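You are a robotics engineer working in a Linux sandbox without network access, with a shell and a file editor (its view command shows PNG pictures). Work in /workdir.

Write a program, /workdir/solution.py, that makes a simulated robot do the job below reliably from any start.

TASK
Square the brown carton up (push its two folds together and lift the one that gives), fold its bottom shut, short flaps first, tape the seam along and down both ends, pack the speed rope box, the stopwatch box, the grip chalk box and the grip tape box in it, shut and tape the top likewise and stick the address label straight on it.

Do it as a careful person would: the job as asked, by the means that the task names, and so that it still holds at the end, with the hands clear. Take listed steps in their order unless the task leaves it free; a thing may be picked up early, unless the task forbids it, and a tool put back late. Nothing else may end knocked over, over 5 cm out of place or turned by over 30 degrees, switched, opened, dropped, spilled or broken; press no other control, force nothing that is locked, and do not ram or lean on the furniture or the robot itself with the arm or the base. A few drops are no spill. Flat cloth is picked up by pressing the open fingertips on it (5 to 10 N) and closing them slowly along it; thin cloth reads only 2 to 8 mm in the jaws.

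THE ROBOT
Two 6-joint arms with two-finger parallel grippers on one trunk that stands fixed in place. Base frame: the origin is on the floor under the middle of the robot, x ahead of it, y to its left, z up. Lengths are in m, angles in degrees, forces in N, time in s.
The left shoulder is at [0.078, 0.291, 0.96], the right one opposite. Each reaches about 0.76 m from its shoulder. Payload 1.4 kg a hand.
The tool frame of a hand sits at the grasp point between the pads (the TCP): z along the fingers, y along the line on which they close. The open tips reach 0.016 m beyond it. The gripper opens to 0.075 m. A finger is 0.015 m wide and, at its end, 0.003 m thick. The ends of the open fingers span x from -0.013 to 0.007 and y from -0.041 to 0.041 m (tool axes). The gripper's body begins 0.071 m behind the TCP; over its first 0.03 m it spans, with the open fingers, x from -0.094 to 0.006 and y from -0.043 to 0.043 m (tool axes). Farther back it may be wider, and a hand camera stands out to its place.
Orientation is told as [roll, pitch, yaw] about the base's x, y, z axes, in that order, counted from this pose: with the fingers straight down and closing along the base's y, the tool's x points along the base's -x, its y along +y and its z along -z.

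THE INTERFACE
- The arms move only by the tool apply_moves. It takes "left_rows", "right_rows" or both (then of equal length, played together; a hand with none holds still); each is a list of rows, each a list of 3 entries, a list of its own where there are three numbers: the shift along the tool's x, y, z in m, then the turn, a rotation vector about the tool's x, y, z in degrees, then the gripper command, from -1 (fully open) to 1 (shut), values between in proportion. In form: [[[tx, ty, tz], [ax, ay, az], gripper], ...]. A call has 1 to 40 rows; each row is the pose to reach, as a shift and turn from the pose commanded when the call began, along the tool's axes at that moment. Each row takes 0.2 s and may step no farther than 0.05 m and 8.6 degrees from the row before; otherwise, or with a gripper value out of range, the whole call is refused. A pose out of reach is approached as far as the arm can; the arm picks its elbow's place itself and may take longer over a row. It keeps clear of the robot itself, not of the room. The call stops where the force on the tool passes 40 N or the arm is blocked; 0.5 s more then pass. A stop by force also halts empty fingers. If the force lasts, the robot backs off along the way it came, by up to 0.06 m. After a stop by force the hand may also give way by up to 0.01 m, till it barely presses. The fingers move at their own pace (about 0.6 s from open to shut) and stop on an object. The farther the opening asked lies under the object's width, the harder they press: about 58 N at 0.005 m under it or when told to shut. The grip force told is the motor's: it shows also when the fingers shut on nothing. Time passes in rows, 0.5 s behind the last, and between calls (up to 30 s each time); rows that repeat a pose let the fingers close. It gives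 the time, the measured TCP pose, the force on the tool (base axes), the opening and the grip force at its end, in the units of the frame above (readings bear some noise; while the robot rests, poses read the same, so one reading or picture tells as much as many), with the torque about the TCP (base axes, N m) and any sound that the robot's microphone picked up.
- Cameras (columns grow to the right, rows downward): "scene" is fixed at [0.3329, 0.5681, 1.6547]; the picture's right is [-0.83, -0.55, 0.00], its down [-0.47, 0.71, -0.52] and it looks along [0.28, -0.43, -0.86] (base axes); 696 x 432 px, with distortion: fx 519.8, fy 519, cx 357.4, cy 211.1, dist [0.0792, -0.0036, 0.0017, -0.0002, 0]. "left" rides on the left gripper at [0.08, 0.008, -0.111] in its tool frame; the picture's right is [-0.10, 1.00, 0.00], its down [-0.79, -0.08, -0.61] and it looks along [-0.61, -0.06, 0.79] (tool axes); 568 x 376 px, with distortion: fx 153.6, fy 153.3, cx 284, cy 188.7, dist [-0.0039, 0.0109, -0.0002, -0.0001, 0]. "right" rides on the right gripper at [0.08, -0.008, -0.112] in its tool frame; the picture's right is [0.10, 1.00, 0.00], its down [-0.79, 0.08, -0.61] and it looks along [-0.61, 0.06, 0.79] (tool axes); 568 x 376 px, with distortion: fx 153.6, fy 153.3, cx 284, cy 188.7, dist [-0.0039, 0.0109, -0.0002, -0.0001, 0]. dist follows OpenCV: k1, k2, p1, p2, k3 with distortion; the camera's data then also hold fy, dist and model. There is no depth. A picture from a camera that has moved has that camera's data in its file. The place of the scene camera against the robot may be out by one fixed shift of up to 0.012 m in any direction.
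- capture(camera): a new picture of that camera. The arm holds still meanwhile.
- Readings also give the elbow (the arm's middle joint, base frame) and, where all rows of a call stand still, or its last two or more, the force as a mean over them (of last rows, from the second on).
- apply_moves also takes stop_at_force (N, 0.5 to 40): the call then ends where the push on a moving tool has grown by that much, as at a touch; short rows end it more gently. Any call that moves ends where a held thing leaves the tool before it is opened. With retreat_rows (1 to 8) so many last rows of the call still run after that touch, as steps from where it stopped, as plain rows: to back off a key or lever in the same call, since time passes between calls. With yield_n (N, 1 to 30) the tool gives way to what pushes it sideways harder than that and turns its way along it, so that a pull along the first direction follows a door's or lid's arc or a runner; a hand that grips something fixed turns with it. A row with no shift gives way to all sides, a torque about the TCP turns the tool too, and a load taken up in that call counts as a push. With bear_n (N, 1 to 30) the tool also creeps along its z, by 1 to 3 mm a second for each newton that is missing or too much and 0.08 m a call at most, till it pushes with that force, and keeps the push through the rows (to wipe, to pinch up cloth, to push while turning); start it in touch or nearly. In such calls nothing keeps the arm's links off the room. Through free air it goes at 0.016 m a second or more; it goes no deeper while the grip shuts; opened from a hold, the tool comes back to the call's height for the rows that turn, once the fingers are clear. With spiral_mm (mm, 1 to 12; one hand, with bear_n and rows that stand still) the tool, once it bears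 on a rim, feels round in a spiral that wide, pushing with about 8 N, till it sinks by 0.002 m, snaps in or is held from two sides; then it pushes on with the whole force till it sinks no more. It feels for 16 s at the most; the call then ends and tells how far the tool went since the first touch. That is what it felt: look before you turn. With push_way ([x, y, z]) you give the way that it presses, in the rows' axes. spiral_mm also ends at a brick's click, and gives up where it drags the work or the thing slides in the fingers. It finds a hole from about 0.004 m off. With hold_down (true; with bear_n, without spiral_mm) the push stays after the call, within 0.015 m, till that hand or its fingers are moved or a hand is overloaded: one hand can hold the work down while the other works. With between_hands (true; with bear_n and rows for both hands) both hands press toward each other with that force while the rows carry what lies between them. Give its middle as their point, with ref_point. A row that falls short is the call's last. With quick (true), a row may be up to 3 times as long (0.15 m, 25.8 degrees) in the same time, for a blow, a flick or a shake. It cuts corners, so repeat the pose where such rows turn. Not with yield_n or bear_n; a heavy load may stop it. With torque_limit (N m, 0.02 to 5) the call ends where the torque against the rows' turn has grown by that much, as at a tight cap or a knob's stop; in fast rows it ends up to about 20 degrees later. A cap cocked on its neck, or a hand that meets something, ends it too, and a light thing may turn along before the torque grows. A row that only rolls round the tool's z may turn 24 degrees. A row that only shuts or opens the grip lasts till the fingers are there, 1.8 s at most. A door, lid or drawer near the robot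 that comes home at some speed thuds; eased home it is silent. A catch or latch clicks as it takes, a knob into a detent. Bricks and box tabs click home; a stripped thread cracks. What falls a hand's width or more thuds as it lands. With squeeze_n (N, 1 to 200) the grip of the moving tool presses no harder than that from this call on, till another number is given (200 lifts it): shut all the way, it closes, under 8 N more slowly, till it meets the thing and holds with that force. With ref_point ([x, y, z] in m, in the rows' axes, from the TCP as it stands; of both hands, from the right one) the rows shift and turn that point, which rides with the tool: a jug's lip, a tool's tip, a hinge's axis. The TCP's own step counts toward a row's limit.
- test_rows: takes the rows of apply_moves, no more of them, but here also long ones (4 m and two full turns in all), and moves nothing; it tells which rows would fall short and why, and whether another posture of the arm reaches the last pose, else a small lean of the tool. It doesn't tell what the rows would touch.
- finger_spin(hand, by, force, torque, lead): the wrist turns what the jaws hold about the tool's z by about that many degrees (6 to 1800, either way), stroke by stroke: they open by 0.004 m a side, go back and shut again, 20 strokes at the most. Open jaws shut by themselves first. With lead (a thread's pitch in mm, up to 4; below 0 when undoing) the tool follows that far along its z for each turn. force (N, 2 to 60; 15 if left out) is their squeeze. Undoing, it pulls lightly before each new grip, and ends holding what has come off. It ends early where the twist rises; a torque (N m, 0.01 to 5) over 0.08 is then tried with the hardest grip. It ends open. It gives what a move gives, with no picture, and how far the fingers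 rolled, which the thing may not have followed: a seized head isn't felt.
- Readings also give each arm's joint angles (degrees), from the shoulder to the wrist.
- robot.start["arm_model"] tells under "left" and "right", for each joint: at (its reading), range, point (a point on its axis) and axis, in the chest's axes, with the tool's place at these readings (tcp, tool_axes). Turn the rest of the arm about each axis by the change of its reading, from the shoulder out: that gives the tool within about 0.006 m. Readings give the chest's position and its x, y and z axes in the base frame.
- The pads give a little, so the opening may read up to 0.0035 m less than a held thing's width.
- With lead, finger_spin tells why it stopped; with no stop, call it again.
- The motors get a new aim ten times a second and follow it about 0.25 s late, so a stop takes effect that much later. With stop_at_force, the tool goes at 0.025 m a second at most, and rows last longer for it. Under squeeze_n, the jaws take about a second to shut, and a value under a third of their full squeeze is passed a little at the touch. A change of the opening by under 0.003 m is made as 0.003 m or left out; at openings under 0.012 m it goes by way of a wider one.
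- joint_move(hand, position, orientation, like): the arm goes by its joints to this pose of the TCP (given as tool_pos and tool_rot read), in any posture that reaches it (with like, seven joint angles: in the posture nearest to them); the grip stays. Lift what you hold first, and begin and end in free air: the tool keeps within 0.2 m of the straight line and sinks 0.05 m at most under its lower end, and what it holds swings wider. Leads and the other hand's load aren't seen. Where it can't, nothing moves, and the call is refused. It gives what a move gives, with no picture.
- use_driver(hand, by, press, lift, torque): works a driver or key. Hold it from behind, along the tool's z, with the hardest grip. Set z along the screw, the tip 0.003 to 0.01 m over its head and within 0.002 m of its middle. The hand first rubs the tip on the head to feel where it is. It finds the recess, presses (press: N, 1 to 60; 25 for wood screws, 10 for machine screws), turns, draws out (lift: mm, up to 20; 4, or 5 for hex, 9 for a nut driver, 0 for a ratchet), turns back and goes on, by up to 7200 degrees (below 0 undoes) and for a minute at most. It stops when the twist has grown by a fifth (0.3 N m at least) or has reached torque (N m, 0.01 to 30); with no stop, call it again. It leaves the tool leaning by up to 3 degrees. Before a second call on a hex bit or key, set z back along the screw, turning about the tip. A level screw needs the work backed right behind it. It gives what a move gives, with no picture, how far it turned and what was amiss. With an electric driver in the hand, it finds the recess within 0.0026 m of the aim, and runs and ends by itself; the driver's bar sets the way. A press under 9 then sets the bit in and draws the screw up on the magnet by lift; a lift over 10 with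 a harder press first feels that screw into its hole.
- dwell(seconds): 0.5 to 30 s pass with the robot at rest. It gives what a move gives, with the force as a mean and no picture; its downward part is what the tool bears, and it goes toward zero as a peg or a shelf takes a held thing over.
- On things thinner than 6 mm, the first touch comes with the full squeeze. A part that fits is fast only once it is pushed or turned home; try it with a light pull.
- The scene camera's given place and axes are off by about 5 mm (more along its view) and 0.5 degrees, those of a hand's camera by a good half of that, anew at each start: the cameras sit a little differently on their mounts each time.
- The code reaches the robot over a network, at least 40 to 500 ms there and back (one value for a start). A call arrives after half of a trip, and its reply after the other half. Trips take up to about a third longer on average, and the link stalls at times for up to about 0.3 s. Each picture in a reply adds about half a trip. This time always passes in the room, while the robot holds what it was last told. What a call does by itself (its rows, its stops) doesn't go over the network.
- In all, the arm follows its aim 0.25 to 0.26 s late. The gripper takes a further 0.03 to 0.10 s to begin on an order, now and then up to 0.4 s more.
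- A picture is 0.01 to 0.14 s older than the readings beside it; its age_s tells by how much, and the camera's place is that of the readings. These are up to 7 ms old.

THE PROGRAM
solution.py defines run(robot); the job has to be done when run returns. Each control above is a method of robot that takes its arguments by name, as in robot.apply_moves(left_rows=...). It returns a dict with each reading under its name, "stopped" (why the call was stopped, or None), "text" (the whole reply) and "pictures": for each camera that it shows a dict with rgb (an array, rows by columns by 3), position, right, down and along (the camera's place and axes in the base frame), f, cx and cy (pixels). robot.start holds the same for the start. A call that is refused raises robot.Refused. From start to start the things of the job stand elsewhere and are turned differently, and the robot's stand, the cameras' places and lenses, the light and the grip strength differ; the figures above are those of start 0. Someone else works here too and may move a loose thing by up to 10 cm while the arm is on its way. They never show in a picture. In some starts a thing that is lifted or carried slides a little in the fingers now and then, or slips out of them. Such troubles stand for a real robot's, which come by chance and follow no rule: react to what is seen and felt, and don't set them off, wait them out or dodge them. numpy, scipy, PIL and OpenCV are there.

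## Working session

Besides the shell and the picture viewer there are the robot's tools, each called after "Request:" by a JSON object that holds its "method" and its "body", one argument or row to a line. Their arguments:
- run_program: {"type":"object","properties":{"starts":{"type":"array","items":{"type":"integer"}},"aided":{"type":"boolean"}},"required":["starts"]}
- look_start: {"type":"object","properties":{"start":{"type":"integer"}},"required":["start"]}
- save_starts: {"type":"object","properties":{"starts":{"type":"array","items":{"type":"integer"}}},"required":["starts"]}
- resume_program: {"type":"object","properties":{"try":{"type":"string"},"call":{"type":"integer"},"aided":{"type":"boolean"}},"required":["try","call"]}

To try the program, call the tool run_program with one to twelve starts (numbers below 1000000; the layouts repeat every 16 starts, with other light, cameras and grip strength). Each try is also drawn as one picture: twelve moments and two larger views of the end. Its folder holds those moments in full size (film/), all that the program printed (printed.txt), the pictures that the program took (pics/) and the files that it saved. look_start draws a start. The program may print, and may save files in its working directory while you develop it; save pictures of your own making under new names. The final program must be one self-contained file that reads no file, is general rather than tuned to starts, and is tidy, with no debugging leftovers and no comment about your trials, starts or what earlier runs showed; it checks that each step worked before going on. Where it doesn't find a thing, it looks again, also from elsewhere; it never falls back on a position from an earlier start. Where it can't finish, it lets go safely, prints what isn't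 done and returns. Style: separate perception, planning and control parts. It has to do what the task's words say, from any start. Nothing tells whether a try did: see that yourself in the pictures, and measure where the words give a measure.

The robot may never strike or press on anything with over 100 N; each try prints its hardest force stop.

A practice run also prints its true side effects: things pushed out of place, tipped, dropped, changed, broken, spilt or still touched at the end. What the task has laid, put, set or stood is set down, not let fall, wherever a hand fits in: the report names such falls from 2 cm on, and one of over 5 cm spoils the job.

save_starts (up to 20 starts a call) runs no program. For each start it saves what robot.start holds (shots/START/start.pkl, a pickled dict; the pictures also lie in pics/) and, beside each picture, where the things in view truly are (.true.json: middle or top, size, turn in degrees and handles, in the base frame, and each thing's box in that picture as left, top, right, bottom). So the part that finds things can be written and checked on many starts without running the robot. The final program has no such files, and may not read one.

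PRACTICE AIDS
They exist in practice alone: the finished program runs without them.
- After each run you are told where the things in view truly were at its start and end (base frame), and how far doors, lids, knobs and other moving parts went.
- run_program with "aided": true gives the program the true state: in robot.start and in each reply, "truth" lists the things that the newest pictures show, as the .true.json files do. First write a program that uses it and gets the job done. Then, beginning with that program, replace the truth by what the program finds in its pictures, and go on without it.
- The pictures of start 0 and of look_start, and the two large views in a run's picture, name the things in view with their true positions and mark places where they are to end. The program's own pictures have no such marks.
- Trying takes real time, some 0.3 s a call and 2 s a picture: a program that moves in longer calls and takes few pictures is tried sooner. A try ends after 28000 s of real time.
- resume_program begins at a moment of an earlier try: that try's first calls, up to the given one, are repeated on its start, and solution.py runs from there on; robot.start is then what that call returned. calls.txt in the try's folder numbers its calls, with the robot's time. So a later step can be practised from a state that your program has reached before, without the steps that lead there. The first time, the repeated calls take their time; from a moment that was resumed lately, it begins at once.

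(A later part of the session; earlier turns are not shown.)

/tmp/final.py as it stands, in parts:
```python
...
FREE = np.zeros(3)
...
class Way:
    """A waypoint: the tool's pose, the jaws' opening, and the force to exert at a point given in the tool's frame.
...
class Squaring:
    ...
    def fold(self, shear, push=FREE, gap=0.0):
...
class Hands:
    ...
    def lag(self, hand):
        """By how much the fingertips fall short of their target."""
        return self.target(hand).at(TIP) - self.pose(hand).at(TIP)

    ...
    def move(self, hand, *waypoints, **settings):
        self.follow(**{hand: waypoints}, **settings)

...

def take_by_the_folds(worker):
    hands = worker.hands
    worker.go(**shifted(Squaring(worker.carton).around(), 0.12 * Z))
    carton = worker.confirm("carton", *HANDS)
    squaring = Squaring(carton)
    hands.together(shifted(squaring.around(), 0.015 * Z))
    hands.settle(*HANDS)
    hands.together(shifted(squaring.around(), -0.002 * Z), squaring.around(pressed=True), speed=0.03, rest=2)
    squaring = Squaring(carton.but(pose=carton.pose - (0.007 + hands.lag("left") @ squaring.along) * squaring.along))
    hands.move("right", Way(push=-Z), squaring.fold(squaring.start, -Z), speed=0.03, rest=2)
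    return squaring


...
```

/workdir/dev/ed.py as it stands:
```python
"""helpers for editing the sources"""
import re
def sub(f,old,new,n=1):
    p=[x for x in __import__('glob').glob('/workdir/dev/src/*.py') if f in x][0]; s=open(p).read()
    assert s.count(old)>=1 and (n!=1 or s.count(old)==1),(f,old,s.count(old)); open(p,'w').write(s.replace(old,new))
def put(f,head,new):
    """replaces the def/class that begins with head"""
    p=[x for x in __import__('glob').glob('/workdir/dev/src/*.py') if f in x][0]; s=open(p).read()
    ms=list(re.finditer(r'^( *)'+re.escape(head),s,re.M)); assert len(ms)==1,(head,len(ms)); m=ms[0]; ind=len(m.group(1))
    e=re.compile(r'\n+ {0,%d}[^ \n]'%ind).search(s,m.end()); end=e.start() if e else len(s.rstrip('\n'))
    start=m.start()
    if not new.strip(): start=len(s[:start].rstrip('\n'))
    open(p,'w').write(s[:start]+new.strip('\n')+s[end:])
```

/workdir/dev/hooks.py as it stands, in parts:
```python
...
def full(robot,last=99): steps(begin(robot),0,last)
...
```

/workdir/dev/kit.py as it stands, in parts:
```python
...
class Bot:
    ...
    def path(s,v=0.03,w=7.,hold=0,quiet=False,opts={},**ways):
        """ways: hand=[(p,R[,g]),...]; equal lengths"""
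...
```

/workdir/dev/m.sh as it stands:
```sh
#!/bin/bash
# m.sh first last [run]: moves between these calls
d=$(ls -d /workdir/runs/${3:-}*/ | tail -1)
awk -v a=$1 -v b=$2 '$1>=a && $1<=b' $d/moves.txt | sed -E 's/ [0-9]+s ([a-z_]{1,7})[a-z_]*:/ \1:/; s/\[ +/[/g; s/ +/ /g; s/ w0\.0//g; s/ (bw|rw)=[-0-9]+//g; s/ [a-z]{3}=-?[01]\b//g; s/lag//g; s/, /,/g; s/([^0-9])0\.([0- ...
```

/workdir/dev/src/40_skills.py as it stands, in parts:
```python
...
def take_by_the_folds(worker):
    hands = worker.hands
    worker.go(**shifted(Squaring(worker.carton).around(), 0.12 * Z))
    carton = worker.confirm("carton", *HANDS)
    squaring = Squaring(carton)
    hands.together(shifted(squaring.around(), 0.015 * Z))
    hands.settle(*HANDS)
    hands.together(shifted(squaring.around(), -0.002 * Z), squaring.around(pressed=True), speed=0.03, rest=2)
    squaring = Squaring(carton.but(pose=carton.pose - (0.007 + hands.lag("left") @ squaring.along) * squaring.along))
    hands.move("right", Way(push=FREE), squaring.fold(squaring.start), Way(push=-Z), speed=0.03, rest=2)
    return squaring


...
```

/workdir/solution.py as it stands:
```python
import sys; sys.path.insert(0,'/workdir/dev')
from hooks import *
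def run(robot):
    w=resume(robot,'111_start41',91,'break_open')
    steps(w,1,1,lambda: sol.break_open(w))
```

```bash
cd /workdir/dev; ./m.sh 96 114 114_start41; sed -i 's/111_start41/106_start29/; s/,91,/,92,/' /workdir/solution.py
```

```text
96 take_by:250 l [0 -2 2] F[0 0 0] r [1 0 0] F[0 1 -1] w8.0 | [.429,.012,.724] y-112 t0 lw=2
97 take_by:251 l [-2 0 1] F[0 0 -1] | [.429,.012,.724] y-112 t0 lw=2
98 take_by:251 l [6 -2 4] F[0 0 1] | [.429,.012,.724] y-112 t0 lw=2
99 take_by:251 l [-2 0 0] F[0 0 -1] | [.429,.012,.724] y-112 t0 lw=2
100 take_by:252 l [1 0 0] F[0 0 -9] r [4 0 1] F[0 0 -3] w7.8 | [.429,.012,.724] y-112 t0 lw=2
101 take_by:254 r [3 3 0] F[1 3 -4] w7.8 | [.43,.015,.724] y-111 t0 lw=2
102 break_o:278 l [1 1 0] F[-3 -7 -9] r [-5 -4 0] F[1 2 2] w7.6 | [.434,.023,.724] y-111 t0 lw=2
103 lead_fo:260 l [2 1 0] F[-3 -7 -9] r [-5 -4 0] F[1 3 1] w7.6 | [.434,.023,.724] y-111 t0 lw=2
104 lead_fo:260 l [2 2 0] F[-3 -7 -8] r [-4 -2 0] F[1 5 0] w7.6 | [.434,.023,.724] y-111 t0 lw=2
105 lead_fo:260 l [2 1 0] F[-3 -7 -8] r [0 -2 0] F[3 7 0] w7.6 | [.433,.024,.73] y-111 t4 lw=2
106 lead_fo:260 l [3 3 1] F[-4 -11 -8] r [-2 -4 -1] F[4 11 0] w7.1 | [.433,.024,.724] y-111 t0 lw=11
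107 lead_fo:260 l [0 1 0] F[-3 -7 -9] r [0 -6 -2] F[2 5 -1] w7.8 | [.433,.024,.724] y-111 t0 lw=39
108 lead_fo:260 l [1 0 -1] F[-1 -3 -9] r [3 -2 0] F[1 2 -2] w8.0 | [.433,.023,.725] y-112 t1 lw=78
109 leave_t:266 r [-1 0 1] F[0 0 1] w8.0 | [.433,.023,.724] y-111 t0 lw=26
110 leave_t:267 r [4 0 2] F[0 -1 1] w45.1 | [.433,.023,.724] y-111 t0 lw=26
111 break_o:294 l [3 -1 2] F[0 0 1] | [.433,.023,.724] y-111 t0 lw=26
```

Request:
{"method": "resume_program", "body": {
  "try": "106_start29",
  "call": 92,
  "aided": true
}}

```text
start 29: the program ran to its end; ended at 251 s after 22 calls; force stops 1, the hardest at 40 N; side effects: none; picture: runs/115_start29/film.png
truly, at the start (base frame, m): brown carton middle [0.402, 0.04, 0.724], turned -74.0 degrees; speed rope box middle [0.36, 0.389, 0.738], turned -102.0 degrees; brown carton inside top [0.361, 0.029, 0.8], turned -74.0 degrees; stopwatch box middle [0.279, 0.241, 0.734], turned -53.0 degrees; grip chalk box middle [0.454, 0.314, 0.738], turned -107.0 degrees; grip tape box middle [0.518, 0.232, 0.737], turned 2.0 degrees; address label middle [0.62, -0.181, 0.795], turned -97.0 degrees; brown carton back bottom flap middle [0.359, -0.128, 0.733], turned to 0.0 degrees (shut 90.0, open 0.0); brown carton front bottom flap middle [0.319, 0.017, 0.724], turned to 0.0 degrees (shut 90.0, open 0.0); brown carton left bottom flap middle [0.315, 0.042, 0.73], turned to 0.0 degrees (shut 90.0, open 0.0); brown carton right bottom flap middle [0.37, -0.151, 0.726], turned to -0.0 degrees (shut 90.0, open 0.0); brown carton left wall middle [0.395, 0.064, 0.73], turned to 2.0 degrees (shut 90.0, open 0.0); brown carton left top flap middle [0.474, 0.087, 0.73], turned to 0.0 degrees (shut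 90.0, open 0.0); brown carton back wall middle [0.443, -0.104, 0.733], turned to 178.0 degrees (shut 90.0, open 0.0); brown carton right wall middle [0.449, -0.128, 0.726], turned to 2.0 degrees (shut 90.0, open 0.0); brown carton front top flap middle [0.485, 0.064, 0.724], turned to 0.0 degrees (shut 90.0, open 0.0)
truly, at the end (base frame, m): brown carton middle [0.452, 0.066, 0.724], turned -105.0 degrees; speed rope box middle [0.36, 0.389, 0.738], turned -102.0 degrees; brown carton inside top [0.412, 0.077, 0.8], turned -105.0 degrees; stopwatch box middle [0.279, 0.241, 0.734], turned -53.0 degrees; grip chalk box middle [0.454, 0.314, 0.738], turned -107.0 degrees; grip tape box middle [0.515, 0.392, 0.737], turned 2.0 degrees; address label middle [0.62, -0.181, 0.795], turned -97.0 degrees; brown carton left wall middle [0.461, 0.099, 0.76], turned to 26.1 degrees (shut 90.0, open 0.0); brown carton right wall middle [0.409, -0.096, 0.757], turned to 26.1 degrees (shut 90.0, open 0.0); brown carton left bottom flap middle [0.381, 0.12, 0.76], turned to 0.0 degrees (shut 90.0, open 0.0); brown carton back wall middle [0.418, -0.064, 0.794], turned to 153.9 degrees (shut 90.0, open 0.0); brown carton left top flap middle [0.541, 0.078, 0.76], turned to 0.0 degrees (shut 90.0, open 0.0); brown carton right bottom flap middle [0.33, -0.075, 0.757], turned to -0.0 degrees (shut 90.0, open 0.0); brown carton right top flap middle [0.489, -0.117, 0.757], turned to -0.0 degrees (shut 90.0, open 0.0); brown carton back bottom flap middle [0.334, -0.042, 0.794], turned to 0.0 degrees (shut 90.0, open 0.0); brown carton back top flap middle [0.501, -0.086, 0.794], turned to 0.0 degrees (shut 90.0, open 0.0)
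truly, parts that move: brown carton back bottom flap turns from 90 (shut) to 0 (open) degrees: 0 at the start, 0 to 0 on the way, 0 at the end; brown carton front bottom flap turns from 90 (shut) to 0 (open) degrees: 0 at the start, 0 to 0 on the way, 0 at the end; brown carton left bottom flap turns from 90 (shut) to 0 (open) degrees: 0 at the start, 0 to 0 on the way, 0 at the end; brown carton right bottom flap turns from 90 (shut) to 0 (open) degrees: -0 at the start, -0 to -0 on the way, -0 at the end; brown carton left wall turns from 90 (shut) to 0 (open) degrees: 2 at the start, 2 to 77.5 on the way, 26.1 at the end; brown carton left top flap turns from 90 (shut) to 0 (open) degrees: 0 at the start, 0 to 0 on the way, 0 at the end; brown carton back wall turns from 90 (shut) to 0 (open) degrees: 178 at the start, 102.5 to 178 on the way, 153.9 at the end; brown carton right wall turns from 90 (shut) to 0 (open) degrees: 2 at the start, 2 to 77.5 on the way, 26.1 at the end
DONE
```

```bash
cd /workdir/dev; ./m.sh 98 108 115_start29; grep -c . ../runs/115_start29/trace.txt; grep '!!' ../runs/115_start29/trace.txt; cat build.py
```

```text
98 take_by:251 l [3 -2 5] F[0 0 0] | [.451,.057,.724] y-105 t0 lw=2
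99 take_by:251 l [1 0 0] F[0 0 0] | [.451,.057,.724] y-105 t0 lw=2
100 take_by:252 l [3 0 -1] F[0 0 -8] r [6 1 1] F[1 1 -4] w7.8 | [.451,.057,.724] y-105 t0 lw=2
101 take_by:254 r [2 2 1] F[0 1 -1] w8.0 | [.452,.059,.724] y-105 t0 lw=2
102 break_o:278 l [2 1 -2] F[-2 -7 -8] r [-3 -5 0] F[1 4 0] w7.6 | [.453,.067,.724] y-104 t0 lw=2
103 lead_fo:260 l [2 1 -2] F[-2 -7 -8] r [-3 -5 0] F[1 4 0] w7.6 | [.453,.067,.724] y-104 t0 lw=2
104 lead_fo:260 l [2 1 -2] F[-2 -7 -8] r [-2 -3 0] F[2 6 -1] w7.6 | [.453,.067,.724] y-104 t0 lw=2
105 lead_fo:260 l [2 2 -2] F[-2 -7 -9] r [2 -3 3] F[2 7 1] w7.5 | [.452,.067,.729] y-105 t3 lw=2
106 lead_fo:260 l [3 3 -2] F[-3 -12 -8] r [-1 -4 0] F[3 12 0] w7.0 | [.453,.067,.724] y-104 t0 lw=10
107 lead_fo:260 l [2 1 -2] F[-2 -7 -9] r [-1 -5 -3] F[2 6 -2] w7.8 | [.453,.066,.724] y-104 t0 lw=39
108 lead_fo:260 l [2 0 -2] F[-1 -3 -9] r [3 -1 1] F[1 2 -2] w8.0 | [.453,.066,.725] y-105 t1 lw=78
5
import glob,re,ast,collections,sys
s='\n\n\n'.join(open(f).read().strip('\n') for f in sorted(glob.glob('/workdir/dev/src/*.py')))+'\n'
open(sys.argv[1] if len(sys.argv)>1 else '/tmp/final.py','w').write(s)
t=ast.parse(s); names=collections.Counter(re.findall(r'[A-Za-z_]\w*',re.sub(r'""".*?"""','',s,flags=re.S)))
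defs=set()
for n in ast.walk(t):
    if isinstance(n,(ast.FunctionDef,ast.ClassDef)): defs.add(n.name)
    if isinstance(n,(ast.Name,ast.Attribute)) and isinstance(n.ctx,ast.Store): defs.add(n.id if isinstance(n,ast.Name) else n.attr)
    if isinstance(n,ast.arg): defs.add(n.arg)
    if isinstance(n,ast.alias): defs.add((n.asname or n.name).split('.')[0])
print('unused',sorted(d for d in defs if names[d]<2))
L=s.split('\n'); print(len(L),{k:sum(len(l)>k for l in L) for k in (100,120,130,140,150)})
for n in ast.walk(t):
    if isinstance(n,ast.FunctionDef):
        used=collections.Counter(x.id for x in ast.walk(n) if isinstance(x,ast.Name) and isinstance(x.ctx,ast.Load))
        st={x.id for x in ast.walk(n) if isinstance(x,ast.Name) and isinstance(x.ctx,ast.Store)}|{a.arg for a in n.args.args}
        u=[x for x in st if not used[x] and x not in('_','self','cls')]
        if u: print(n.name,u)
```

```bash
cd /workdir/dev; python - <<'E'
from ed import *
sub('40_','''    hands.move("right", Way(push=FREE), squaring.fold(squaring.start), Way(push=-Z), speed=0.03, rest=2)
''','''    skimming = squaring.fold(squaring.start) + np.clip(0.001 - hands.lag("right")[2], -0.002, 0) * squaring.flat * Z
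    hands.move("right", Way(push=FREE), skimming, squaring.fold(squaring.start, -Z), speed=0.03, rest=2)
''')
sub('40_','''def take_by_the_folds(worker):
''','''def take_by_the_folds(worker):
    """The right fingertip feels for the mat, but only skims it on its way to the fold: pressed down, it would jam."""
''')
E
export OMP_NUM_THREADS=1 OPENBLAS_NUM_THREADS=1; python mock.py '[13]' | tail -3; python build.py /tmp/final.py; rm -rf /tmp/src_116; cp -r src /tmp/src_116
cat > /workdir/solution.py <<'F'
import sys; sys.path.insert(0,'/workdir/dev')
from hooks import *
def run(robot): full(robot)
F
nohup bash -c 'for i in $(seq 200); do echo $(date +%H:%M) $(cat /sys/fs/cgroup/memory.current /sys/fs/cgroup/memory.max 2>/dev/null) $(ps -eo rss,cmd | grep -i python | grep -v grep | awk "{s+=\$1; n++} END {print n, s/1024}"); sleep 60; done' > /tmp/mem.log 2>&1 &
df -h /workdir | tail -1
```

```text
== 13 ok calls 534 rows 5840 pics 114 53s
   Fpre:tape(0.52,0.22) bring/top_ (0.50,-0.02,-31) 0.4
   
unused ['__matmul__', '__sub__', 'run']
3508 {100: 440, 120: 99, 130: 0, 140: 0, 150: 0}
act ['seen']
/dev/vda        252G   12G   70G  15% /
```

Request:
{"method": "run_program", "body": {
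  "starts": [80,81,83,85,88,89,90,93,94],
  "aided": true
}}

```text
start 80: the program ran to its end; ended at 2046 s after 796 calls; force stops 0; side effects: none; picture: runs/116_start80/film.png
truly, at the start (base frame, m): brown carton middle [0.466, 0.002, 0.724], turned -81.0 degrees; speed rope box middle [0.679, 0.26, 0.738], turned -22.0 degrees; brown carton inside top [0.424, -0.004, 0.8], turned -81.0 degrees; stopwatch box middle [0.445, 0.216, 0.734], turned -116.0 degrees; grip chalk box middle [0.757, 0.123, 0.738], turned -25.0 degrees; grip tape box middle [0.513, 0.374, 0.737], turned 161.0 degrees; address label middle [0.783, -0.256, 0.795], turned -75.0 degrees; brown carton back bottom flap middle [0.403, -0.159, 0.733], turned to 0.0 degrees (shut 90.0, open 0.0); brown carton front bottom flap middle [0.381, -0.011, 0.724], turned to 0.0 degrees (shut 90.0, open 0.0); brown carton left bottom flap middle [0.381, 0.014, 0.73], turned to 0.0 degrees (shut 90.0, open 0.0); brown carton back wall middle [0.488, -0.146, 0.733], turned to 178.0 degrees (shut 90.0, open 0.0); brown carton left wall middle [0.462, 0.027, 0.73], turned to 2.0 degrees (shut 90.0, open 0.0); brown carton left top flap middle [0.544, 0.039, 0.73], turned to 0.0 degrees (shut 90.0, open 0.0); brown carton front top flap middle [0.551, 0.015, 0.724], turned to 0.0 degrees (shut 90.0, open 0.0); brown carton back top flap middle [0.574, -0.133, 0.733], turned to 0.0 degrees (shut 90.0, open 0.0)
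truly, at the end (base frame, m): brown carton middle [0.502, -0.15, 0.772], turned -178.0 degrees; address label middle [0.503, -0.108, 0.822], turned -91.0 degrees; red tape gun middle [0.572, -0.443, 0.749], turned 11.0 degrees; brown carton front top flap middle [0.501, -0.111, 0.82], turned to 90.2 degrees (shut 90.0, open 0.0); brown carton right top flap middle [0.436, -0.074, 0.816], turned to 89.9 degrees (shut 90.0, open 0.0); brown carton right wall middle [0.398, -0.076, 0.772], turned to 89.6 degrees (shut 90.0, open 0.0); brown carton left top flap middle [0.564, -0.071, 0.816], turned to 89.9 degrees (shut 90.0, open 0.0); brown carton back top flap middle [0.498, -0.034, 0.82], turned to 90.2 degrees (shut 90.0, open 0.0); game ball middle [0.455, -0.715, 0.733], turned 90.0 degrees; brown carton left wall middle [0.602, -0.07, 0.772], turned to 89.6 degrees (shut 90.0, open 0.0)
truly, parts that move: brown carton back bottom flap turns from 90 (shut) to 0 (open) degrees: 0 at the start, -15.2 to 90.3 on the way, 90 at the end; brown carton front bottom flap turns from 90 (shut) to 0 (open) degrees: 0 at the start, -9.9 to 90.3 on the way, 90 at the end; brown carton left bottom flap turns from 90 (shut) to 0 (open) degrees: 0 at the start, 0 to 129.3 on the way, 89.7 at the end; brown carton back wall turns from 90 (shut) to 0 (open) degrees: 178 at the start, 45 to 178 on the way, 90.4 at the end; brown carton left wall turns from 90 (shut) to 0 (open) degrees: 2 at the start, 2 to 135 on the way, 89.6 at the end; brown carton left top flap turns from 90 (shut) to 0 (open) degrees: 0 at the start, -0.3 to 128.6 on the way, 89.9 at the end; brown carton front top flap turns from 90 (shut) to 0 (open) degrees: 0 at the start, -126.2 to 90.3 on the way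, 90.2 at the end; brown carton back top flap turns from 90 (shut) to 0 (open) degrees: 0 at the start, -125.7 to 90.3 on the way, 90.2 at the end
DONE

start 81: the program ran to its end; ended at 2073 s after 776 calls; force stops 0; side effects: none; picture: runs/116_start81/film.png
truly, at the start (base frame, m): brown carton middle [0.435, -0.14, 0.724], turned -70.0 degrees; speed rope box middle [0.369, 0.236, 0.738], turned 163.0 degrees; brown carton inside top [0.395, -0.154, 0.8], turned -70.0 degrees; stopwatch box middle [0.359, 0.11, 0.734], turned 106.0 degrees; grip chalk box middle [0.458, 0.129, 0.738], turned -37.0 degrees; grip tape box middle [0.627, -0.068, 0.737], turned -94.0 degrees; address label middle [0.678, -0.369, 0.795], turned -96.0 degrees; brown carton front bottom flap middle [0.353, -0.169, 0.724], turned to 0.0 degrees (shut 90.0, open 0.0); brown carton left bottom flap middle [0.349, -0.144, 0.73], turned to 0.0 degrees (shut 90.0, open 0.0); brown carton back bottom flap middle [0.404, -0.31, 0.733], turned to 0.0 degrees (shut 90.0, open 0.0); brown carton right bottom flap middle [0.416, -0.332, 0.726], turned to -0.0 degrees (shut 90.0, open 0.0); brown carton left wall middle [0.426, -0.116, 0.73], turned to 2.0 degrees (shut 90.0, open 0.0); brown carton back wall middle [0.485, -0.281, 0.733], turned to 178.0 degrees (shut 90.0, open 0.0); brown carton right wall middle [0.493, -0.305, 0.726], turned to 2.0 degrees (shut 90.0, open 0.0); brown carton left top flap middle [0.504, -0.088, 0.73], turned to 0.0 degrees (shut 90.0, open 0.0); brown carton front top flap middle [0.516, -0.111, 0.724], turned to 0.0 degrees (shut 90.0, open 0.0)
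truly, at the end (base frame, m): brown carton middle [0.485, -0.151, 0.772], turned -178.0 degrees; address label middle [0.482, -0.111, 0.822], turned -89.0 degrees; brown carton front top flap middle [0.484, -0.112, 0.82], turned to 90.2 degrees (shut 90.0, open 0.0); red tape gun middle [0.505, -0.574, 0.749], turned -3.0 degrees; brown carton right top flap middle [0.419, -0.075, 0.816], turned to 89.9 degrees (shut 90.0, open 0.0); brown carton right wall middle [0.381, -0.076, 0.772], turned to 89.5 degrees (shut 90.0, open 0.0); brown carton left top flap middle [0.547, -0.072, 0.816], turned to 89.9 degrees (shut 90.0, open 0.0); brown carton back top flap middle [0.481, -0.035, 0.82], turned to 90.2 degrees (shut 90.0, open 0.0); label feeder middle [0.718, -0.374, 0.757], turned -96.0 degrees; brown carton left wall middle [0.585, -0.071, 0.772], turned to 89.5 degrees (shut 90.0, open 0.0)
truly, parts that move: brown carton front bottom flap turns from 90 (shut) to 0 (open) degrees: 0 at the start, -9.4 to 90.3 on the way, 90 at the end; brown carton left bottom flap turns from 90 (shut) to 0 (open) degrees: 0 at the start, 0 to 131.9 on the way, 89.7 at the end; brown carton back bottom flap turns from 90 (shut) to 0 (open) degrees: 0 at the start, -13.2 to 90.3 on the way, 90 at the end; brown carton right bottom flap turns from 90 (shut) to 0 (open) degrees: -0 at the start, -0 to 138.1 on the way, 89.7 at the end; brown carton left wall turns from 90 (shut) to 0 (open) degrees: 2 at the start, 2 to 135 on the way, 89.5 at the end; brown carton back wall turns from 90 (shut) to 0 (open) degrees: 178 at the start, 45 to 178 on the way, 90.5 at the end; brown carton right wall turns from 90 (shut) to 0 (open) degrees: 2 at the start, 2 to 135 on the way,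 89.5 at the end; brown carton left top flap turns from 90 (shut) to 0 (open) degrees: 0 at the start, 0 to 126.5 on the way, 89.9 at the end
DONE

start 83: the program ran to its end; ended at 1961 s after 744 calls; force stops 0; side effects: none; picture: runs/116_start83/film.png
truly, at the start (base frame, m): brown carton middle [0.482, -0.024, 0.724], turned -102.0 degrees; speed rope box middle [0.516, 0.324, 0.738], turned 65.0 degrees; brown carton inside top [0.441, -0.016, 0.8], turned -102.0 degrees; stopwatch box middle [0.387, 0.178, 0.735], turned 100.0 degrees; grip chalk box middle [0.701, -0.032, 0.738], turned -16.0 degrees; grip tape box middle [0.638, 0.22, 0.737], turned 117.0 degrees; address label middle [0.746, -0.263, 0.795], turned -77.0 degrees; red tape gun middle [0.51, -0.421, 0.749], turned 1.0 degrees; game ball middle [0.405, -0.715, 0.733], turned 90.0 degrees; brown carton right bottom flap middle [0.366, -0.179, 0.726], turned to -0.0 degrees (shut 90.0, open 0.0); brown carton back bottom flap middle [0.367, -0.153, 0.733], turned to 0.0 degrees (shut 90.0, open 0.0); brown carton right wall middle [0.446, -0.196, 0.726], turned to 2.0 degrees (shut 90.0, open 0.0); brown carton back wall middle [0.451, -0.171, 0.733], turned to 178.0 degrees (shut 90.0, open 0.0); bearing clip middle [0.405, -0.779, 0.729], turned -90.0 degrees
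truly, at the end (base frame, m): brown carton middle [0.496, -0.142, 0.772], turned -180.0 degrees; address label middle [0.497, -0.1, 0.822], turned -91.0 degrees; red tape gun middle [0.51, -0.423, 0.749], turned 1.0 degrees; brown carton front top flap middle [0.496, -0.104, 0.82], turned to 90.2 degrees (shut 90.0, open 0.0); brown carton right top flap middle [0.432, -0.065, 0.816], turned to 89.9 degrees (shut 90.0, open 0.0); brown carton right wall middle [0.394, -0.065, 0.772], turned to 89.7 degrees (shut 90.0, open 0.0); brown carton left top flap middle [0.559, -0.065, 0.816], turned to 89.9 degrees (shut 90.0, open 0.0); game ball middle [0.405, -0.715, 0.733], turned 90.0 degrees; brown carton back top flap middle [0.495, -0.026, 0.82], turned to 90.2 degrees (shut 90.0, open 0.0)
truly, parts that move: brown carton right bottom flap turns from 90 (shut) to 0 (open) degrees: -0 at the start, -0 to 135 on the way, 89.7 at the end; brown carton back bottom flap turns from 90 (shut) to 0 (open) degrees: 0 at the start, -15.8 to 90.3 on the way, 90 at the end; brown carton right wall turns from 90 (shut) to 0 (open) degrees: 2 at the start, 2 to 135 on the way, 89.7 at the end; brown carton back wall turns from 90 (shut) to 0 (open) degrees: 178 at the start, 45 to 178 on the way, 90.3 at the end; brown carton back top flap turns from 90 (shut) to 0 (open) degrees: 0 at the start, -123.7 to 90.3 on the way, 90.2 at the end; brown carton left bottom flap turns from 90 (shut) to 0 (open) degrees: 0 at the start, 0 to 132.8 on the way, 89.7 at the end; brown carton front bottom flap turns from 90 (shut) to 0 (open) degrees: 0 at the start, -9.4 to 90.3 on the way, 90 at the end; brown carton left wall turns from 90 (shut) to 0 (open) degrees: 2 at the start, 2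 to 135 on the way, 89.7 at the end
DONE

start 85: the program ran to its end; ended at 2025 s after 772 calls; force stops 0; side effects: none; picture: runs/116_start85/film.png
truly, at the start (base frame, m): brown carton middle [0.406, -0.024, 0.724], turned -109.0 degrees; speed rope box middle [0.364, 0.33, 0.738], turned 129.0 degrees; brown carton inside top [0.367, -0.01, 0.8], turned -109.0 degrees; stopwatch box middle [0.37, 0.187, 0.735], turned 110.0 degrees; grip chalk box middle [0.507, 0.194, 0.738], turned -17.0 degrees; grip tape box middle [0.543, 0.324, 0.737], turned 36.0 degrees; address label middle [0.619, -0.237, 0.795], turned -106.0 degrees; brown carton back bottom flap middle [0.275, -0.137, 0.733], turned to 0.0 degrees (shut 90.0, open 0.0); brown carton back wall middle [0.357, -0.165, 0.733], turned to 178.0 degrees (shut 90.0, open 0.0); brown carton front bottom flap middle [0.325, 0.005, 0.724], turned to 0.0 degrees (shut 90.0, open 0.0); brown carton left bottom flap middle [0.337, 0.027, 0.73], turned to 0.0 degrees (shut 90.0, open 0.0); brown carton left wall middle [0.415, 0.0, 0.73], turned to 2.0 degrees (shut 90.0, open 0.0); brown carton back top flap middle [0.438, -0.194, 0.733], turned to 0.0 degrees (shut 90.0, open 0.0); brown carton front top flap middle [0.488, -0.052, 0.724], turned to 0.0 degrees (shut 90.0, open 0.0); brown carton left top flap middle [0.493, -0.027, 0.73], turned to 0.0 degrees (shut 90.0, open 0.0); label feeder middle [0.658, -0.248, 0.757], turned -106.0 degrees
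truly, at the end (base frame, m): brown carton middle [0.452, -0.045, 0.772], turned -179.0 degrees; address label middle [0.449, -0.004, 0.822], turned -88.0 degrees; red tape gun middle [0.487, -0.466, 0.749], turned -6.0 degrees; brown carton back wall middle [0.447, 0.108, 0.772], turned to 90.7 degrees (shut 90.0, open 0.0); brown carton back top flap middle [0.448, 0.07, 0.82], turned to 90.2 degrees (shut 90.0, open 0.0); label feeder middle [0.658, -0.248, 0.757], turned -106.0 degrees; brown carton right top flap middle [0.386, 0.03, 0.816], turned to 89.9 degrees (shut 90.0, open 0.0); brown carton left top flap middle [0.513, 0.033, 0.816], turned to 89.9 degrees (shut 90.0, open 0.0); brown carton front top flap middle [0.451, -0.007, 0.82], turned to 90.2 degrees (shut 90.0, open 0.0); brown carton right wall middle [0.348, 0.029, 0.772], turned to 89.3 degrees (shut 90.0, open 0.0); game ball middle [0.305, -0.715, 0.733], turned 90.0 degrees
truly, parts that move: brown carton back bottom flap turns from 90 (shut) to 0 (open) degrees: 0 at the start, -14.1 to 90.3 on the way, 90 at the end; brown carton back wall turns from 90 (shut) to 0 (open) degrees: 178 at the start, 45 to 178 on the way, 90.7 at the end; brown carton front bottom flap turns from 90 (shut) to 0 (open) degrees: 0 at the start, -9.3 to 90.3 on the way, 90 at the end; brown carton left bottom flap turns from 90 (shut) to 0 (open) degrees: 0 at the start, 0 to 133.5 on the way, 89.7 at the end; brown carton left wall turns from 90 (shut) to 0 (open) degrees: 2 at the start, 2 to 135 on the way, 89.3 at the end; brown carton back top flap turns from 90 (shut) to 0 (open) degrees: 0 at the start, -124.1 to 90.3 on the way, 90.2 at the end; brown carton front top flap turns from 90 (shut)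 to 0 (open) degrees: 0 at the start, -123.4 to 90.3 on the way, 90.2 at the end; brown carton left top flap turns from 90 (shut) to 0 (open) degrees: 0 at the start, 0 to 127.2 on the way, 89.9 at the end
DONE

start 88: the program ran to its end; ended at 1961 s after 762 calls; force stops 0; side effects: none; picture: runs/116_start88/film.png
truly, at the start (base frame, m): brown carton middle [0.39, 0.089, 0.724], turned -19.0 degrees; speed rope box middle [0.444, 0.363, 0.738], turned 121.0 degrees; brown carton inside top [0.377, 0.049, 0.8], turned -19.0 degrees; stopwatch box middle [0.288, 0.41, 0.734], turned 177.0 degrees; grip chalk box middle [0.266, 0.265, 0.738], turned -44.0 degrees; grip tape box middle [0.566, 0.263, 0.737], turned -171.0 degrees; address label middle [0.589, -0.187, 0.795], turned -101.0 degrees; brown carton left bottom flap middle [0.34, 0.019, 0.73], turned to 0.0 degrees (shut 90.0, open 0.0); brown carton front bottom flap middle [0.363, 0.007, 0.724], turned to 0.0 degrees (shut 90.0, open 0.0); brown carton left wall middle [0.367, 0.097, 0.73], turned to 2.0 degrees (shut 90.0, open 0.0); brown carton left top flap middle [0.393, 0.175, 0.73], turned to 0.0 degrees (shut 90.0, open 0.0); brown carton front top flap middle [0.418, 0.171, 0.724], turned to 0.0 degrees (shut 90.0, open 0.0); brown carton back bottom flap middle [0.504, -0.041, 0.733], turned to 0.0 degrees (shut 90.0, open 0.0); brown carton back wall middle [0.532, 0.041, 0.733], turned to 178.0 degrees (shut 90.0, open 0.0); brown carton right bottom flap middle [0.529, -0.046, 0.726], turned to -0.0 degrees (shut 90.0, open 0.0); brown carton back top flap middle [0.56, 0.122, 0.733], turned to 0.0 degrees (shut 90.0, open 0.0)
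truly, at the end (base frame, m): brown carton middle [0.461, -0.019, 0.772], turned 178.0 degrees; brown carton inside top [0.464, 0.058, 0.73], turned 178.0 degrees; address label middle [0.463, 0.023, 0.822], turned -92.0 degrees; red tape gun middle [0.515, -0.397, 0.749], turned 16.0 degrees; brown carton back top flap middle [0.464, 0.097, 0.82], turned to 90.2 degrees (shut 90.0, open 0.0); brown carton back wall middle [0.465, 0.135, 0.772], turned to 90.8 degrees (shut 90.0, open 0.0); brown carton right top flap middle [0.4, 0.061, 0.816], turned to 89.9 degrees (shut 90.0, open 0.0); brown carton left top flap middle [0.527, 0.055, 0.816], turned to 89.9 degrees (shut 90.0, open 0.0); game ball middle [0.305, -0.665, 0.733], turned 90.0 degrees; brown carton right wall middle [0.362, 0.062, 0.772], turned to 89.2 degrees (shut 90.0, open 0.0); label feeder middle [0.629, -0.195, 0.757], turned -101.0 degrees; rod grip middle [0.395, -0.692, 0.73], turned -32.0 degrees; brown carton front top flap middle [0.463, 0.019, 0.82], turned to 90.3 degrees (shut 90.0, open 0.0); carton leaflet middle [0.754, 0.2, 0.853], turned -86.0 degrees; brown carton left wall middle [0.565, 0.054, 0.772], turned to 89.2 degrees (shut 90.0, open 0.0); striker rod middle [0.49, -0.742, 0.763], turned 90.0 degrees
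truly, parts that move: brown carton left bottom flap turns from 90 (shut) to 0 (open) degrees: 0 at the start, 0 to 134.9 on the way, 89.7 at the end; brown carton front bottom flap turns from 90 (shut) to 0 (open) degrees: 0 at the start, -8.8 to 90.3 on the way, 90 at the end; brown carton left wall turns from 90 (shut) to 0 (open) degrees: 2 at the start, 2 to 135 on the way, 89.2 at the end; brown carton left top flap turns from 90 (shut) to 0 (open) degrees: 0 at the start, -0.7 to 128.8 on the way, 89.9 at the end; brown carton front top flap turns from 90 (shut) to 0 (open) degrees: 0 at the start, -126.5 to 90.3 on the way, 90.3 at the end; brown carton back bottom flap turns from 90 (shut) to 0 (open) degrees: 0 at the start, -14.7 to 90.3 on the way, 90 at the end; brown carton back wall turns from 90 (shut) to 0 (open) degrees: 178 at the start, 45 to 178 on the way, 90.8 at the end; brown carton right bottom flap turns from 90 (shut) to 0 (open) degrees: -0 at the start, -0.1 to 136.4 on the way, 89.7 at the end
DONE

start 89: the program ran to its end; ended at 2563 s after 1022 calls; force stops 1, the hardest at 40 N; side effects: none; picture: runs/116_start89/film.png
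truly, at the start (base frame, m): brown carton middle [0.385, 0.005, 0.724], turned -90.0 degrees; speed rope box middle [0.447, 0.346, 0.738], turned 101.0 degrees; brown carton inside top [0.343, 0.005, 0.8], turned -90.0 degrees; stopwatch box middle [0.315, 0.2, 0.734], turned 3.0 degrees; grip chalk box middle [0.476, 0.181, 0.738], turned 15.0 degrees; grip tape box middle [0.598, 0.126, 0.737], turned -85.0 degrees; address label middle [0.586, -0.26, 0.795], turned -90.0 degrees; brown carton back bottom flap middle [0.299, -0.145, 0.733], turned to 0.0 degrees (shut 90.0, open 0.0); brown carton front bottom flap middle [0.299, 0.005, 0.724], turned to 0.0 degrees (shut 90.0, open 0.0); brown carton left bottom flap middle [0.303, 0.03, 0.73], turned to 0.0 degrees (shut 90.0, open 0.0); brown carton right bottom flap middle [0.303, -0.17, 0.726], turned to -0.0 degrees (shut 90.0, open 0.0); brown carton left wall middle [0.385, 0.03, 0.73], turned to 2.0 degrees (shut 90.0, open 0.0); brown carton back wall middle [0.385, -0.145, 0.733], turned to 178.0 degrees (shut 90.0, open 0.0); brown carton left top flap middle [0.467, 0.03, 0.73], turned to 0.0 degrees (shut 90.0, open 0.0); brown carton right wall middle [0.385, -0.17, 0.726], turned to 2.0 degrees (shut 90.0, open 0.0); brown carton front top flap middle [0.471, 0.005, 0.724], turned to 0.0 degrees (shut 90.0, open 0.0)
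truly, at the end (base frame, m): brown carton middle [0.42, -0.247, 0.772], turned 180.0 degrees; speed rope box middle [0.407, -0.119, 0.747], turned 0.0 degrees; brown carton inside top [0.421, -0.17, 0.73], turned 180.0 degrees; stopwatch box middle [0.351, 0.386, 0.734], turned 0.0 degrees; grip chalk box middle [0.385, 0.061, 0.757], turned 159.0 degrees; grip tape box middle [0.36, 0.289, 0.737], turned 180.0 degrees; address label middle [0.586, -0.26, 0.795], turned -90.0 degrees; brown carton right top flap middle [0.318, -0.17, 0.854], turned to -0.5 degrees (shut 90.0, open 0.0); brown carton front top flap middle [0.42, -0.282, 0.836], turned to -64.8 degrees (shut 90.0, open 0.0); brown carton back top flap middle [0.42, -0.059, 0.837], turned to -63.8 degrees (shut 90.0, open 0.0); brown carton right wall middle [0.318, -0.17, 0.772], turned to 89.7 degrees (shut 90.0, open 0.0); brown carton left top flap middle [0.522, -0.17, 0.854], turned to 0.0 degrees (shut 90.0, open 0.0); brown carton right bottom flap middle [0.357, -0.17, 0.727], turned to 89.8 degrees (shut 90.0, open 0.0); brown carton back wall middle [0.42, -0.093, 0.772], turned to 90.3 degrees (shut 90.0, open 0.0); brown carton front bottom flap middle [0.42, -0.209, 0.724], turned to 90.1 degrees (shut 90.0, open 0.0); brown carton left wall middle [0.522, -0.17, 0.772], turned to 89.7 degrees (shut 90.0, open 0.0)
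truly, parts that move: brown carton back bottom flap turns from 90 (shut) to 0 (open) degrees: 0 at the start, -14.6 to 90.3 on the way, 90.1 at the end; brown carton front bottom flap turns from 90 (shut) to 0 (open) degrees: 0 at the start, -7.6 to 90.3 on the way, 90.1 at the end; brown carton left bottom flap turns from 90 (shut) to 0 (open) degrees: 0 at the start, 0 to 134.2 on the way, 89.8 at the end; brown carton right bottom flap turns from 90 (shut) to 0 (open) degrees: -0 at the start, -0 to 138.4 on the way, 89.8 at the end; brown carton left wall turns from 90 (shut) to 0 (open) degrees: 2 at the start, 2 to 135 on the way, 89.7 at the end; brown carton back wall turns from 90 (shut) to 0 (open) degrees: 178 at the start, 45 to 178 on the way, 90.3 at the end; brown carton left top flap turns from 90 (shut) to 0 (open) degrees: 0 at the start, 0 to 0 on the way, 0 at the end; brown carton right wall turns from 90 (shut) to 0 (open) degrees: 2 at the start, 2 to 135 on the way, 89.7 at the end
rip chalk box is out of reach
While trying to move the grip chalk box: the grip chalk box is out of reach
While trying to move the grip chalk box: the grip chalk box is out of reach
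While trying to move the grip chalk box: the grip chalk box is out of reach
While trying to move the grip chalk box: the grip chalk box is out of reach
While trying to pack the grip chalk box: could not move the grip chalk box
While trying to move the grip chalk box: the grip chalk box is out of reach
While trying to move the grip chalk box: the grip chalk box is out of reach
While trying to move the grip chalk box: the grip chalk box is out of reach
While trying to move the grip chalk box: the grip chalk box is out of reach
While trying to move the grip chalk box: the grip chalk box is out of reach
While trying to move the grip chalk box: the grip chalk box is out of reach
While trying to move the grip chalk box: the grip chalk box is out of reach
While trying to move the grip chalk box: the grip chalk box is out of reach
While trying to pack the grip chalk box: could not move the grip chalk box
While trying to move the grip chalk box: the grip chalk box is out of reach
While trying to move the grip chalk box: the grip chalk box is out of reach
While trying to move the grip chalk box: the grip chalk box is out of reach
While trying to move the grip chalk box: the grip chalk box is out of reach
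While trying to move the grip chalk box: the grip chalk box is out of reach
While trying to move the grip chalk box: the grip chalk box is out of reach
While trying to move the grip chalk box: the grip chalk box is out of reach
While trying to move the grip chalk box: the grip chalk box is out of reach
While trying to pack the grip chalk box: could not move the grip chalk box
While trying to move the grip chalk box: the grip chalk box is out of reach
While trying to move the grip chalk box: the grip chalk box is out of reach
While trying to move the grip chalk box: the grip chalk box is out of reach
While trying to move the grip chalk box: the grip chalk box is out of reach
While trying to move the grip chalk box: the grip chalk box is out of reach
While trying to move the grip chalk box: the grip chalk box is out of reach
While trying to move the grip chalk box: the grip chalk box is out of reach
While trying to move the grip chalk box: the grip chalk box is out of reach
While trying to pack the grip chalk box: could not move the grip chalk box
STOPPED could not pack the grip chalk box

start 90: the program ran to its end; ended at 2260 s after 820 calls; force stops 0; side effects: none; picture: runs/116_start90/film.png
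truly, at the start (base frame, m): brown carton middle [0.423, -0.068, 0.724], turned -94.0 degrees; speed rope box middle [0.388, 0.155, 0.738], turned 1.0 degrees; brown carton inside top [0.381, -0.065, 0.8], turned -94.0 degrees; stopwatch box middle [0.612, 0.281, 0.734], turned -6.0 degrees; grip chalk box middle [0.568, 0.14, 0.738], turned 2.0 degrees; grip tape box middle [0.684, -0.065, 0.737], turned 67.0 degrees; address label middle [0.737, -0.311, 0.795], turned -117.0 degrees; brown carton back bottom flap middle [0.328, -0.212, 0.733], turned to 0.0 degrees (shut 90.0, open 0.0); brown carton right bottom flap middle [0.33, -0.238, 0.726], turned to -0.0 degrees (shut 90.0, open 0.0); brown carton back wall middle [0.414, -0.218, 0.733], turned to 178.0 degrees (shut 90.0, open 0.0); brown carton right wall middle [0.413, -0.243, 0.726], turned to 2.0 degrees (shut 90.0, open 0.0); brown carton front bottom flap middle [0.337, -0.063, 0.724], turned to 0.0 degrees (shut 90.0, open 0.0); brown carton left bottom flap middle [0.343, -0.038, 0.73], turned to 0.0 degrees (shut 90.0, open 0.0); brown carton back top flap middle [0.5, -0.223, 0.733], turned to 0.0 degrees (shut 90.0, open 0.0); brown carton right top flap middle [0.495, -0.248, 0.726], turned to -0.0 degrees (shut 90.0, open 0.0); brown carton left wall middle [0.425, -0.043, 0.73], turned to 2.0 degrees (shut 90.0, open 0.0)
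truly, at the end (base frame, m): brown carton middle [0.422, -0.137, 0.772], turned 177.0 degrees; address label middle [0.425, -0.096, 0.822], turned -96.0 degrees; red tape gun middle [0.571, -0.506, 0.749], turned 4.0 degrees; brown carton front top flap middle [0.424, -0.099, 0.82], turned to 90.2 degrees (shut 90.0, open 0.0); brown carton right top flap middle [0.362, -0.057, 0.816], turned to 89.9 degrees (shut 90.0, open 0.0); brown carton left top flap middle [0.489, -0.064, 0.816], turned to 89.9 degrees (shut 90.0, open 0.0); brown carton right wall middle [0.324, -0.055, 0.772], turned to 89.7 degrees (shut 90.0, open 0.0); brown carton back top flap middle [0.428, -0.022, 0.82], turned to 90.2 degrees (shut 90.0, open 0.0); brown carton left wall middle [0.528, -0.066, 0.772], turned to 89.7 degrees (shut 90.0, open 0.0)
truly, parts that move: brown carton back bottom flap turns from 90 (shut) to 0 (open) degrees: 0 at the start, -11.1 to 90.3 on the way, 90 at the end; brown carton right bottom flap turns from 90 (shut) to 0 (open) degrees: -0 at the start, -0 to 134.9 on the way, 89.7 at the end; brown carton back wall turns from 90 (shut) to 0 (open) degrees: 178 at the start, 45 to 178 on the way, 90.3 at the end; brown carton right wall turns from 90 (shut) to 0 (open) degrees: 2 at the start, 2 to 135 on the way, 89.7 at the end; brown carton front bottom flap turns from 90 (shut) to 0 (open) degrees: 0 at the start, -11.4 to 90.3 on the way, 90 at the end; brown carton left bottom flap turns from 90 (shut) to 0 (open) degrees: 0 at the start, 0 to 131.2 on the way, 89.7 at the end; brown carton back top flap turns from 90 (shut) to 0 (open) degrees: 0 at the start, -120.1 to 90.3 on the way, 90.2 at the end; brown carton right top flap turns from 90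 (shut) to 0 (open) degrees: -0 at the start, -2.2 to 126.6 on the way, 89.9 at the end
DONE

start 93: the program ran to its end; ended at 2480 s after 845 calls; force stops 0; side effects: none; picture: runs/116_start93/film.png
truly, at the start (base frame, m): brown carton middle [0.402, 0.04, 0.724], turned -74.0 degrees; speed rope box middle [0.36, 0.389, 0.738], turned -102.0 degrees; brown carton inside top [0.361, 0.029, 0.8], turned -74.0 degrees; stopwatch box middle [0.279, 0.241, 0.734], turned -53.0 degrees; grip chalk box middle [0.454, 0.314, 0.738], turned -107.0 degrees; grip tape box middle [0.518, 0.232, 0.737], turned 2.0 degrees; address label middle [0.62, -0.181, 0.795], turned -97.0 degrees; brown carton back bottom flap middle [0.359, -0.128, 0.733], turned to 0.0 degrees (shut 90.0, open 0.0); brown carton front bottom flap middle [0.319, 0.017, 0.724], turned to 0.0 degrees (shut 90.0, open 0.0); brown carton back wall middle [0.443, -0.104, 0.733], turned to 178.0 degrees (shut 90.0, open 0.0); brown carton left bottom flap middle [0.315, 0.042, 0.73], turned to 0.0 degrees (shut 90.0, open 0.0); brown carton left wall middle [0.395, 0.064, 0.73], turned to 2.0 degrees (shut 90.0, open 0.0); brown carton back top flap middle [0.526, -0.08, 0.733], turned to 0.0 degrees (shut 90.0, open 0.0); brown carton left top flap middle [0.474, 0.087, 0.73], turned to 0.0 degrees (shut 90.0, open 0.0); brown carton front top flap middle [0.485, 0.064, 0.724], turned to 0.0 degrees (shut 90.0, open 0.0); red tape gun middle [0.467, -0.393, 0.749], turned 18.0 degrees
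truly, at the end (base frame, m): brown carton middle [0.467, -0.032, 0.772], turned -176.0 degrees; address label middle [0.457, 0.008, 0.822], turned -85.0 degrees; red tape gun middle [0.47, -0.396, 0.749], turned 18.0 degrees; brown carton back wall middle [0.453, 0.122, 0.772], turned to 91.0 degrees (shut 90.0, open 0.0); brown carton back top flap middle [0.456, 0.083, 0.82], turned to 90.2 degrees (shut 90.0, open 0.0); label feeder middle [0.66, -0.187, 0.757], turned -97.0 degrees; brown carton right top flap middle [0.396, 0.041, 0.816], turned to 89.9 degrees (shut 90.0, open 0.0); game ball middle [0.305, -0.665, 0.733], turned 90.0 degrees; rod grip middle [0.395, -0.692, 0.73], turned -32.0 degrees; brown carton left top flap middle [0.523, 0.049, 0.816], turned to 89.9 degrees (shut 90.0, open 0.0); brown carton front top flap middle [0.464, 0.007, 0.82], turned to 90.2 degrees (shut 90.0, open 0.0); brown carton right wall middle [0.358, 0.037, 0.772], turned to 89.0 degrees (shut 90.0, open 0.0)
truly, parts that move: brown carton back bottom flap turns from 90 (shut) to 0 (open) degrees: 0 at the start, -17.2 to 90.3 on the way, 90 at the end; brown carton front bottom flap turns from 90 (shut) to 0 (open) degrees: 0 at the start, -9.8 to 90.3 on the way, 90 at the end; brown carton back wall turns from 90 (shut) to 0 (open) degrees: 178 at the start, 45 to 178 on the way, 91 at the end; brown carton left bottom flap turns from 90 (shut) to 0 (open) degrees: 0 at the start, 0 to 132.8 on the way, 89.7 at the end; brown carton left wall turns from 90 (shut) to 0 (open) degrees: 2 at the start, 2 to 135 on the way, 89 at the end; brown carton back top flap turns from 90 (shut) to 0 (open) degrees: 0 at the start, -121.9 to 90.3 on the way, 90.2 at the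 end; brown carton left top flap turns from 90 (shut) to 0 (open) degrees: 0 at the start, 0 to 126.1 on the way, 89.9 at the end; brown carton front top flap turns from 90 (shut) to 0 (open) degrees: 0 at the start, -119.5 to 90.3 on the way, 90.2 at the end
While trying to pack the grip tape box: stopped in row 6 (right hand): the held thing left the tool; the commanded pose is now the measured one
While trying to move the stopwatch box: stopped in row 9 (left hand): the held thing left the tool; the commanded pose is now the measured one
DONE

start 94: the program ran to its end; ended at 2154 s after 788 calls; force stops 0; side effects: none; picture: runs/116_start94/film.png
truly, at the start (base frame, m): brown carton middle [0.548, -0.155, 0.724], turned -120.0 degrees; speed rope box middle [0.452, 0.237, 0.738], turned 102.0 degrees; brown carton inside top [0.511, -0.134, 0.8], turned -120.0 degrees; stopwatch box middle [0.707, 0.259, 0.734], turned 60.0 degrees; grip chalk box middle [0.615, 0.142, 0.738], turned 45.0 degrees; grip tape box middle [0.742, 0.14, 0.737], turned -109.0 degrees; address label middle [0.802, -0.301, 0.795], turned -109.0 degrees; brown carton right bottom flap middle [0.389, -0.266, 0.726], turned to -0.0 degrees (shut 90.0, open 0.0); brown carton right wall middle [0.46, -0.307, 0.726], turned to 2.0 degrees (shut 90.0, open 0.0); brown carton back bottom flap middle [0.398, -0.242, 0.733], turned to 0.0 degrees (shut 90.0, open 0.0); brown carton back wall middle [0.473, -0.285, 0.733], turned to 178.0 degrees (shut 90.0, open 0.0); red tape gun middle [0.544, -0.493, 0.749], turned 10.0 degrees; brown carton right top flap middle [0.532, -0.348, 0.726], turned to -0.0 degrees (shut 90.0, open 0.0); brown carton back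 top flap middle [0.548, -0.328, 0.733], turned to 0.0 degrees (shut 90.0, open 0.0); game ball middle [0.455, -0.765, 0.733], turned 90.0 degrees
truly, at the end (base frame, m): brown carton middle [0.482, -0.126, 0.772], turned -179.0 degrees; address label middle [0.482, -0.083, 0.822], turned -90.0 degrees; red tape gun middle [0.552, -0.495, 0.749], turned 11.0 degrees; brown carton front top flap middle [0.481, -0.088, 0.82], turned to 90.2 degrees (shut 90.0, open 0.0); brown carton right top flap middle [0.416, -0.051, 0.816], turned to 89.8 degrees (shut 90.0, open 0.0); brown carton right wall middle [0.378, -0.051, 0.772], turned to 89.5 degrees (shut 90.0, open 0.0); brown carton left top flap middle [0.544, -0.048, 0.816], turned to 89.8 degrees (shut 90.0, open 0.0); brown carton back top flap middle [0.479, -0.011, 0.82], turned to 90.1 degrees (shut 90.0, open 0.0)
truly, parts that move: brown carton right bottom flap turns from 90 (shut) to 0 (open) degrees: -0 at the start, -0 to 137.6 on the way, 89.7 at the end; brown carton right wall turns from 90 (shut) to 0 (open) degrees: 2 at the start, 2 to 135 on the way, 89.5 at the end; brown carton back bottom flap turns from 90 (shut) to 0 (open) degrees: 0 at the start, -13.2 to 90.3 on the way, 90 at the end; brown carton back wall turns from 90 (shut) to 0 (open) degrees: 178 at the start, 45 to 178 on the way, 90.5 at the end; brown carton right top flap turns from 90 (shut) to 0 (open) degrees: -0 at the start, -1.5 to 127.8 on the way, 89.8 at the end; brown carton back top flap turns from 90 (shut) to 0 (open) degrees: 0 at the start, -128.4 to 90.3 on the way, 90.1 at the end; brown carton front bottom flap turns from 90 (shut) to 0 (open) degrees: 0 at the start, -11 to 90.3 on the way, 90 at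 the end; brown carton left bottom flap turns from 90 (shut) to 0 (open) degrees: 0 at the start, 0 to 132.1 on the way, 89.7 at the end
DONE
```

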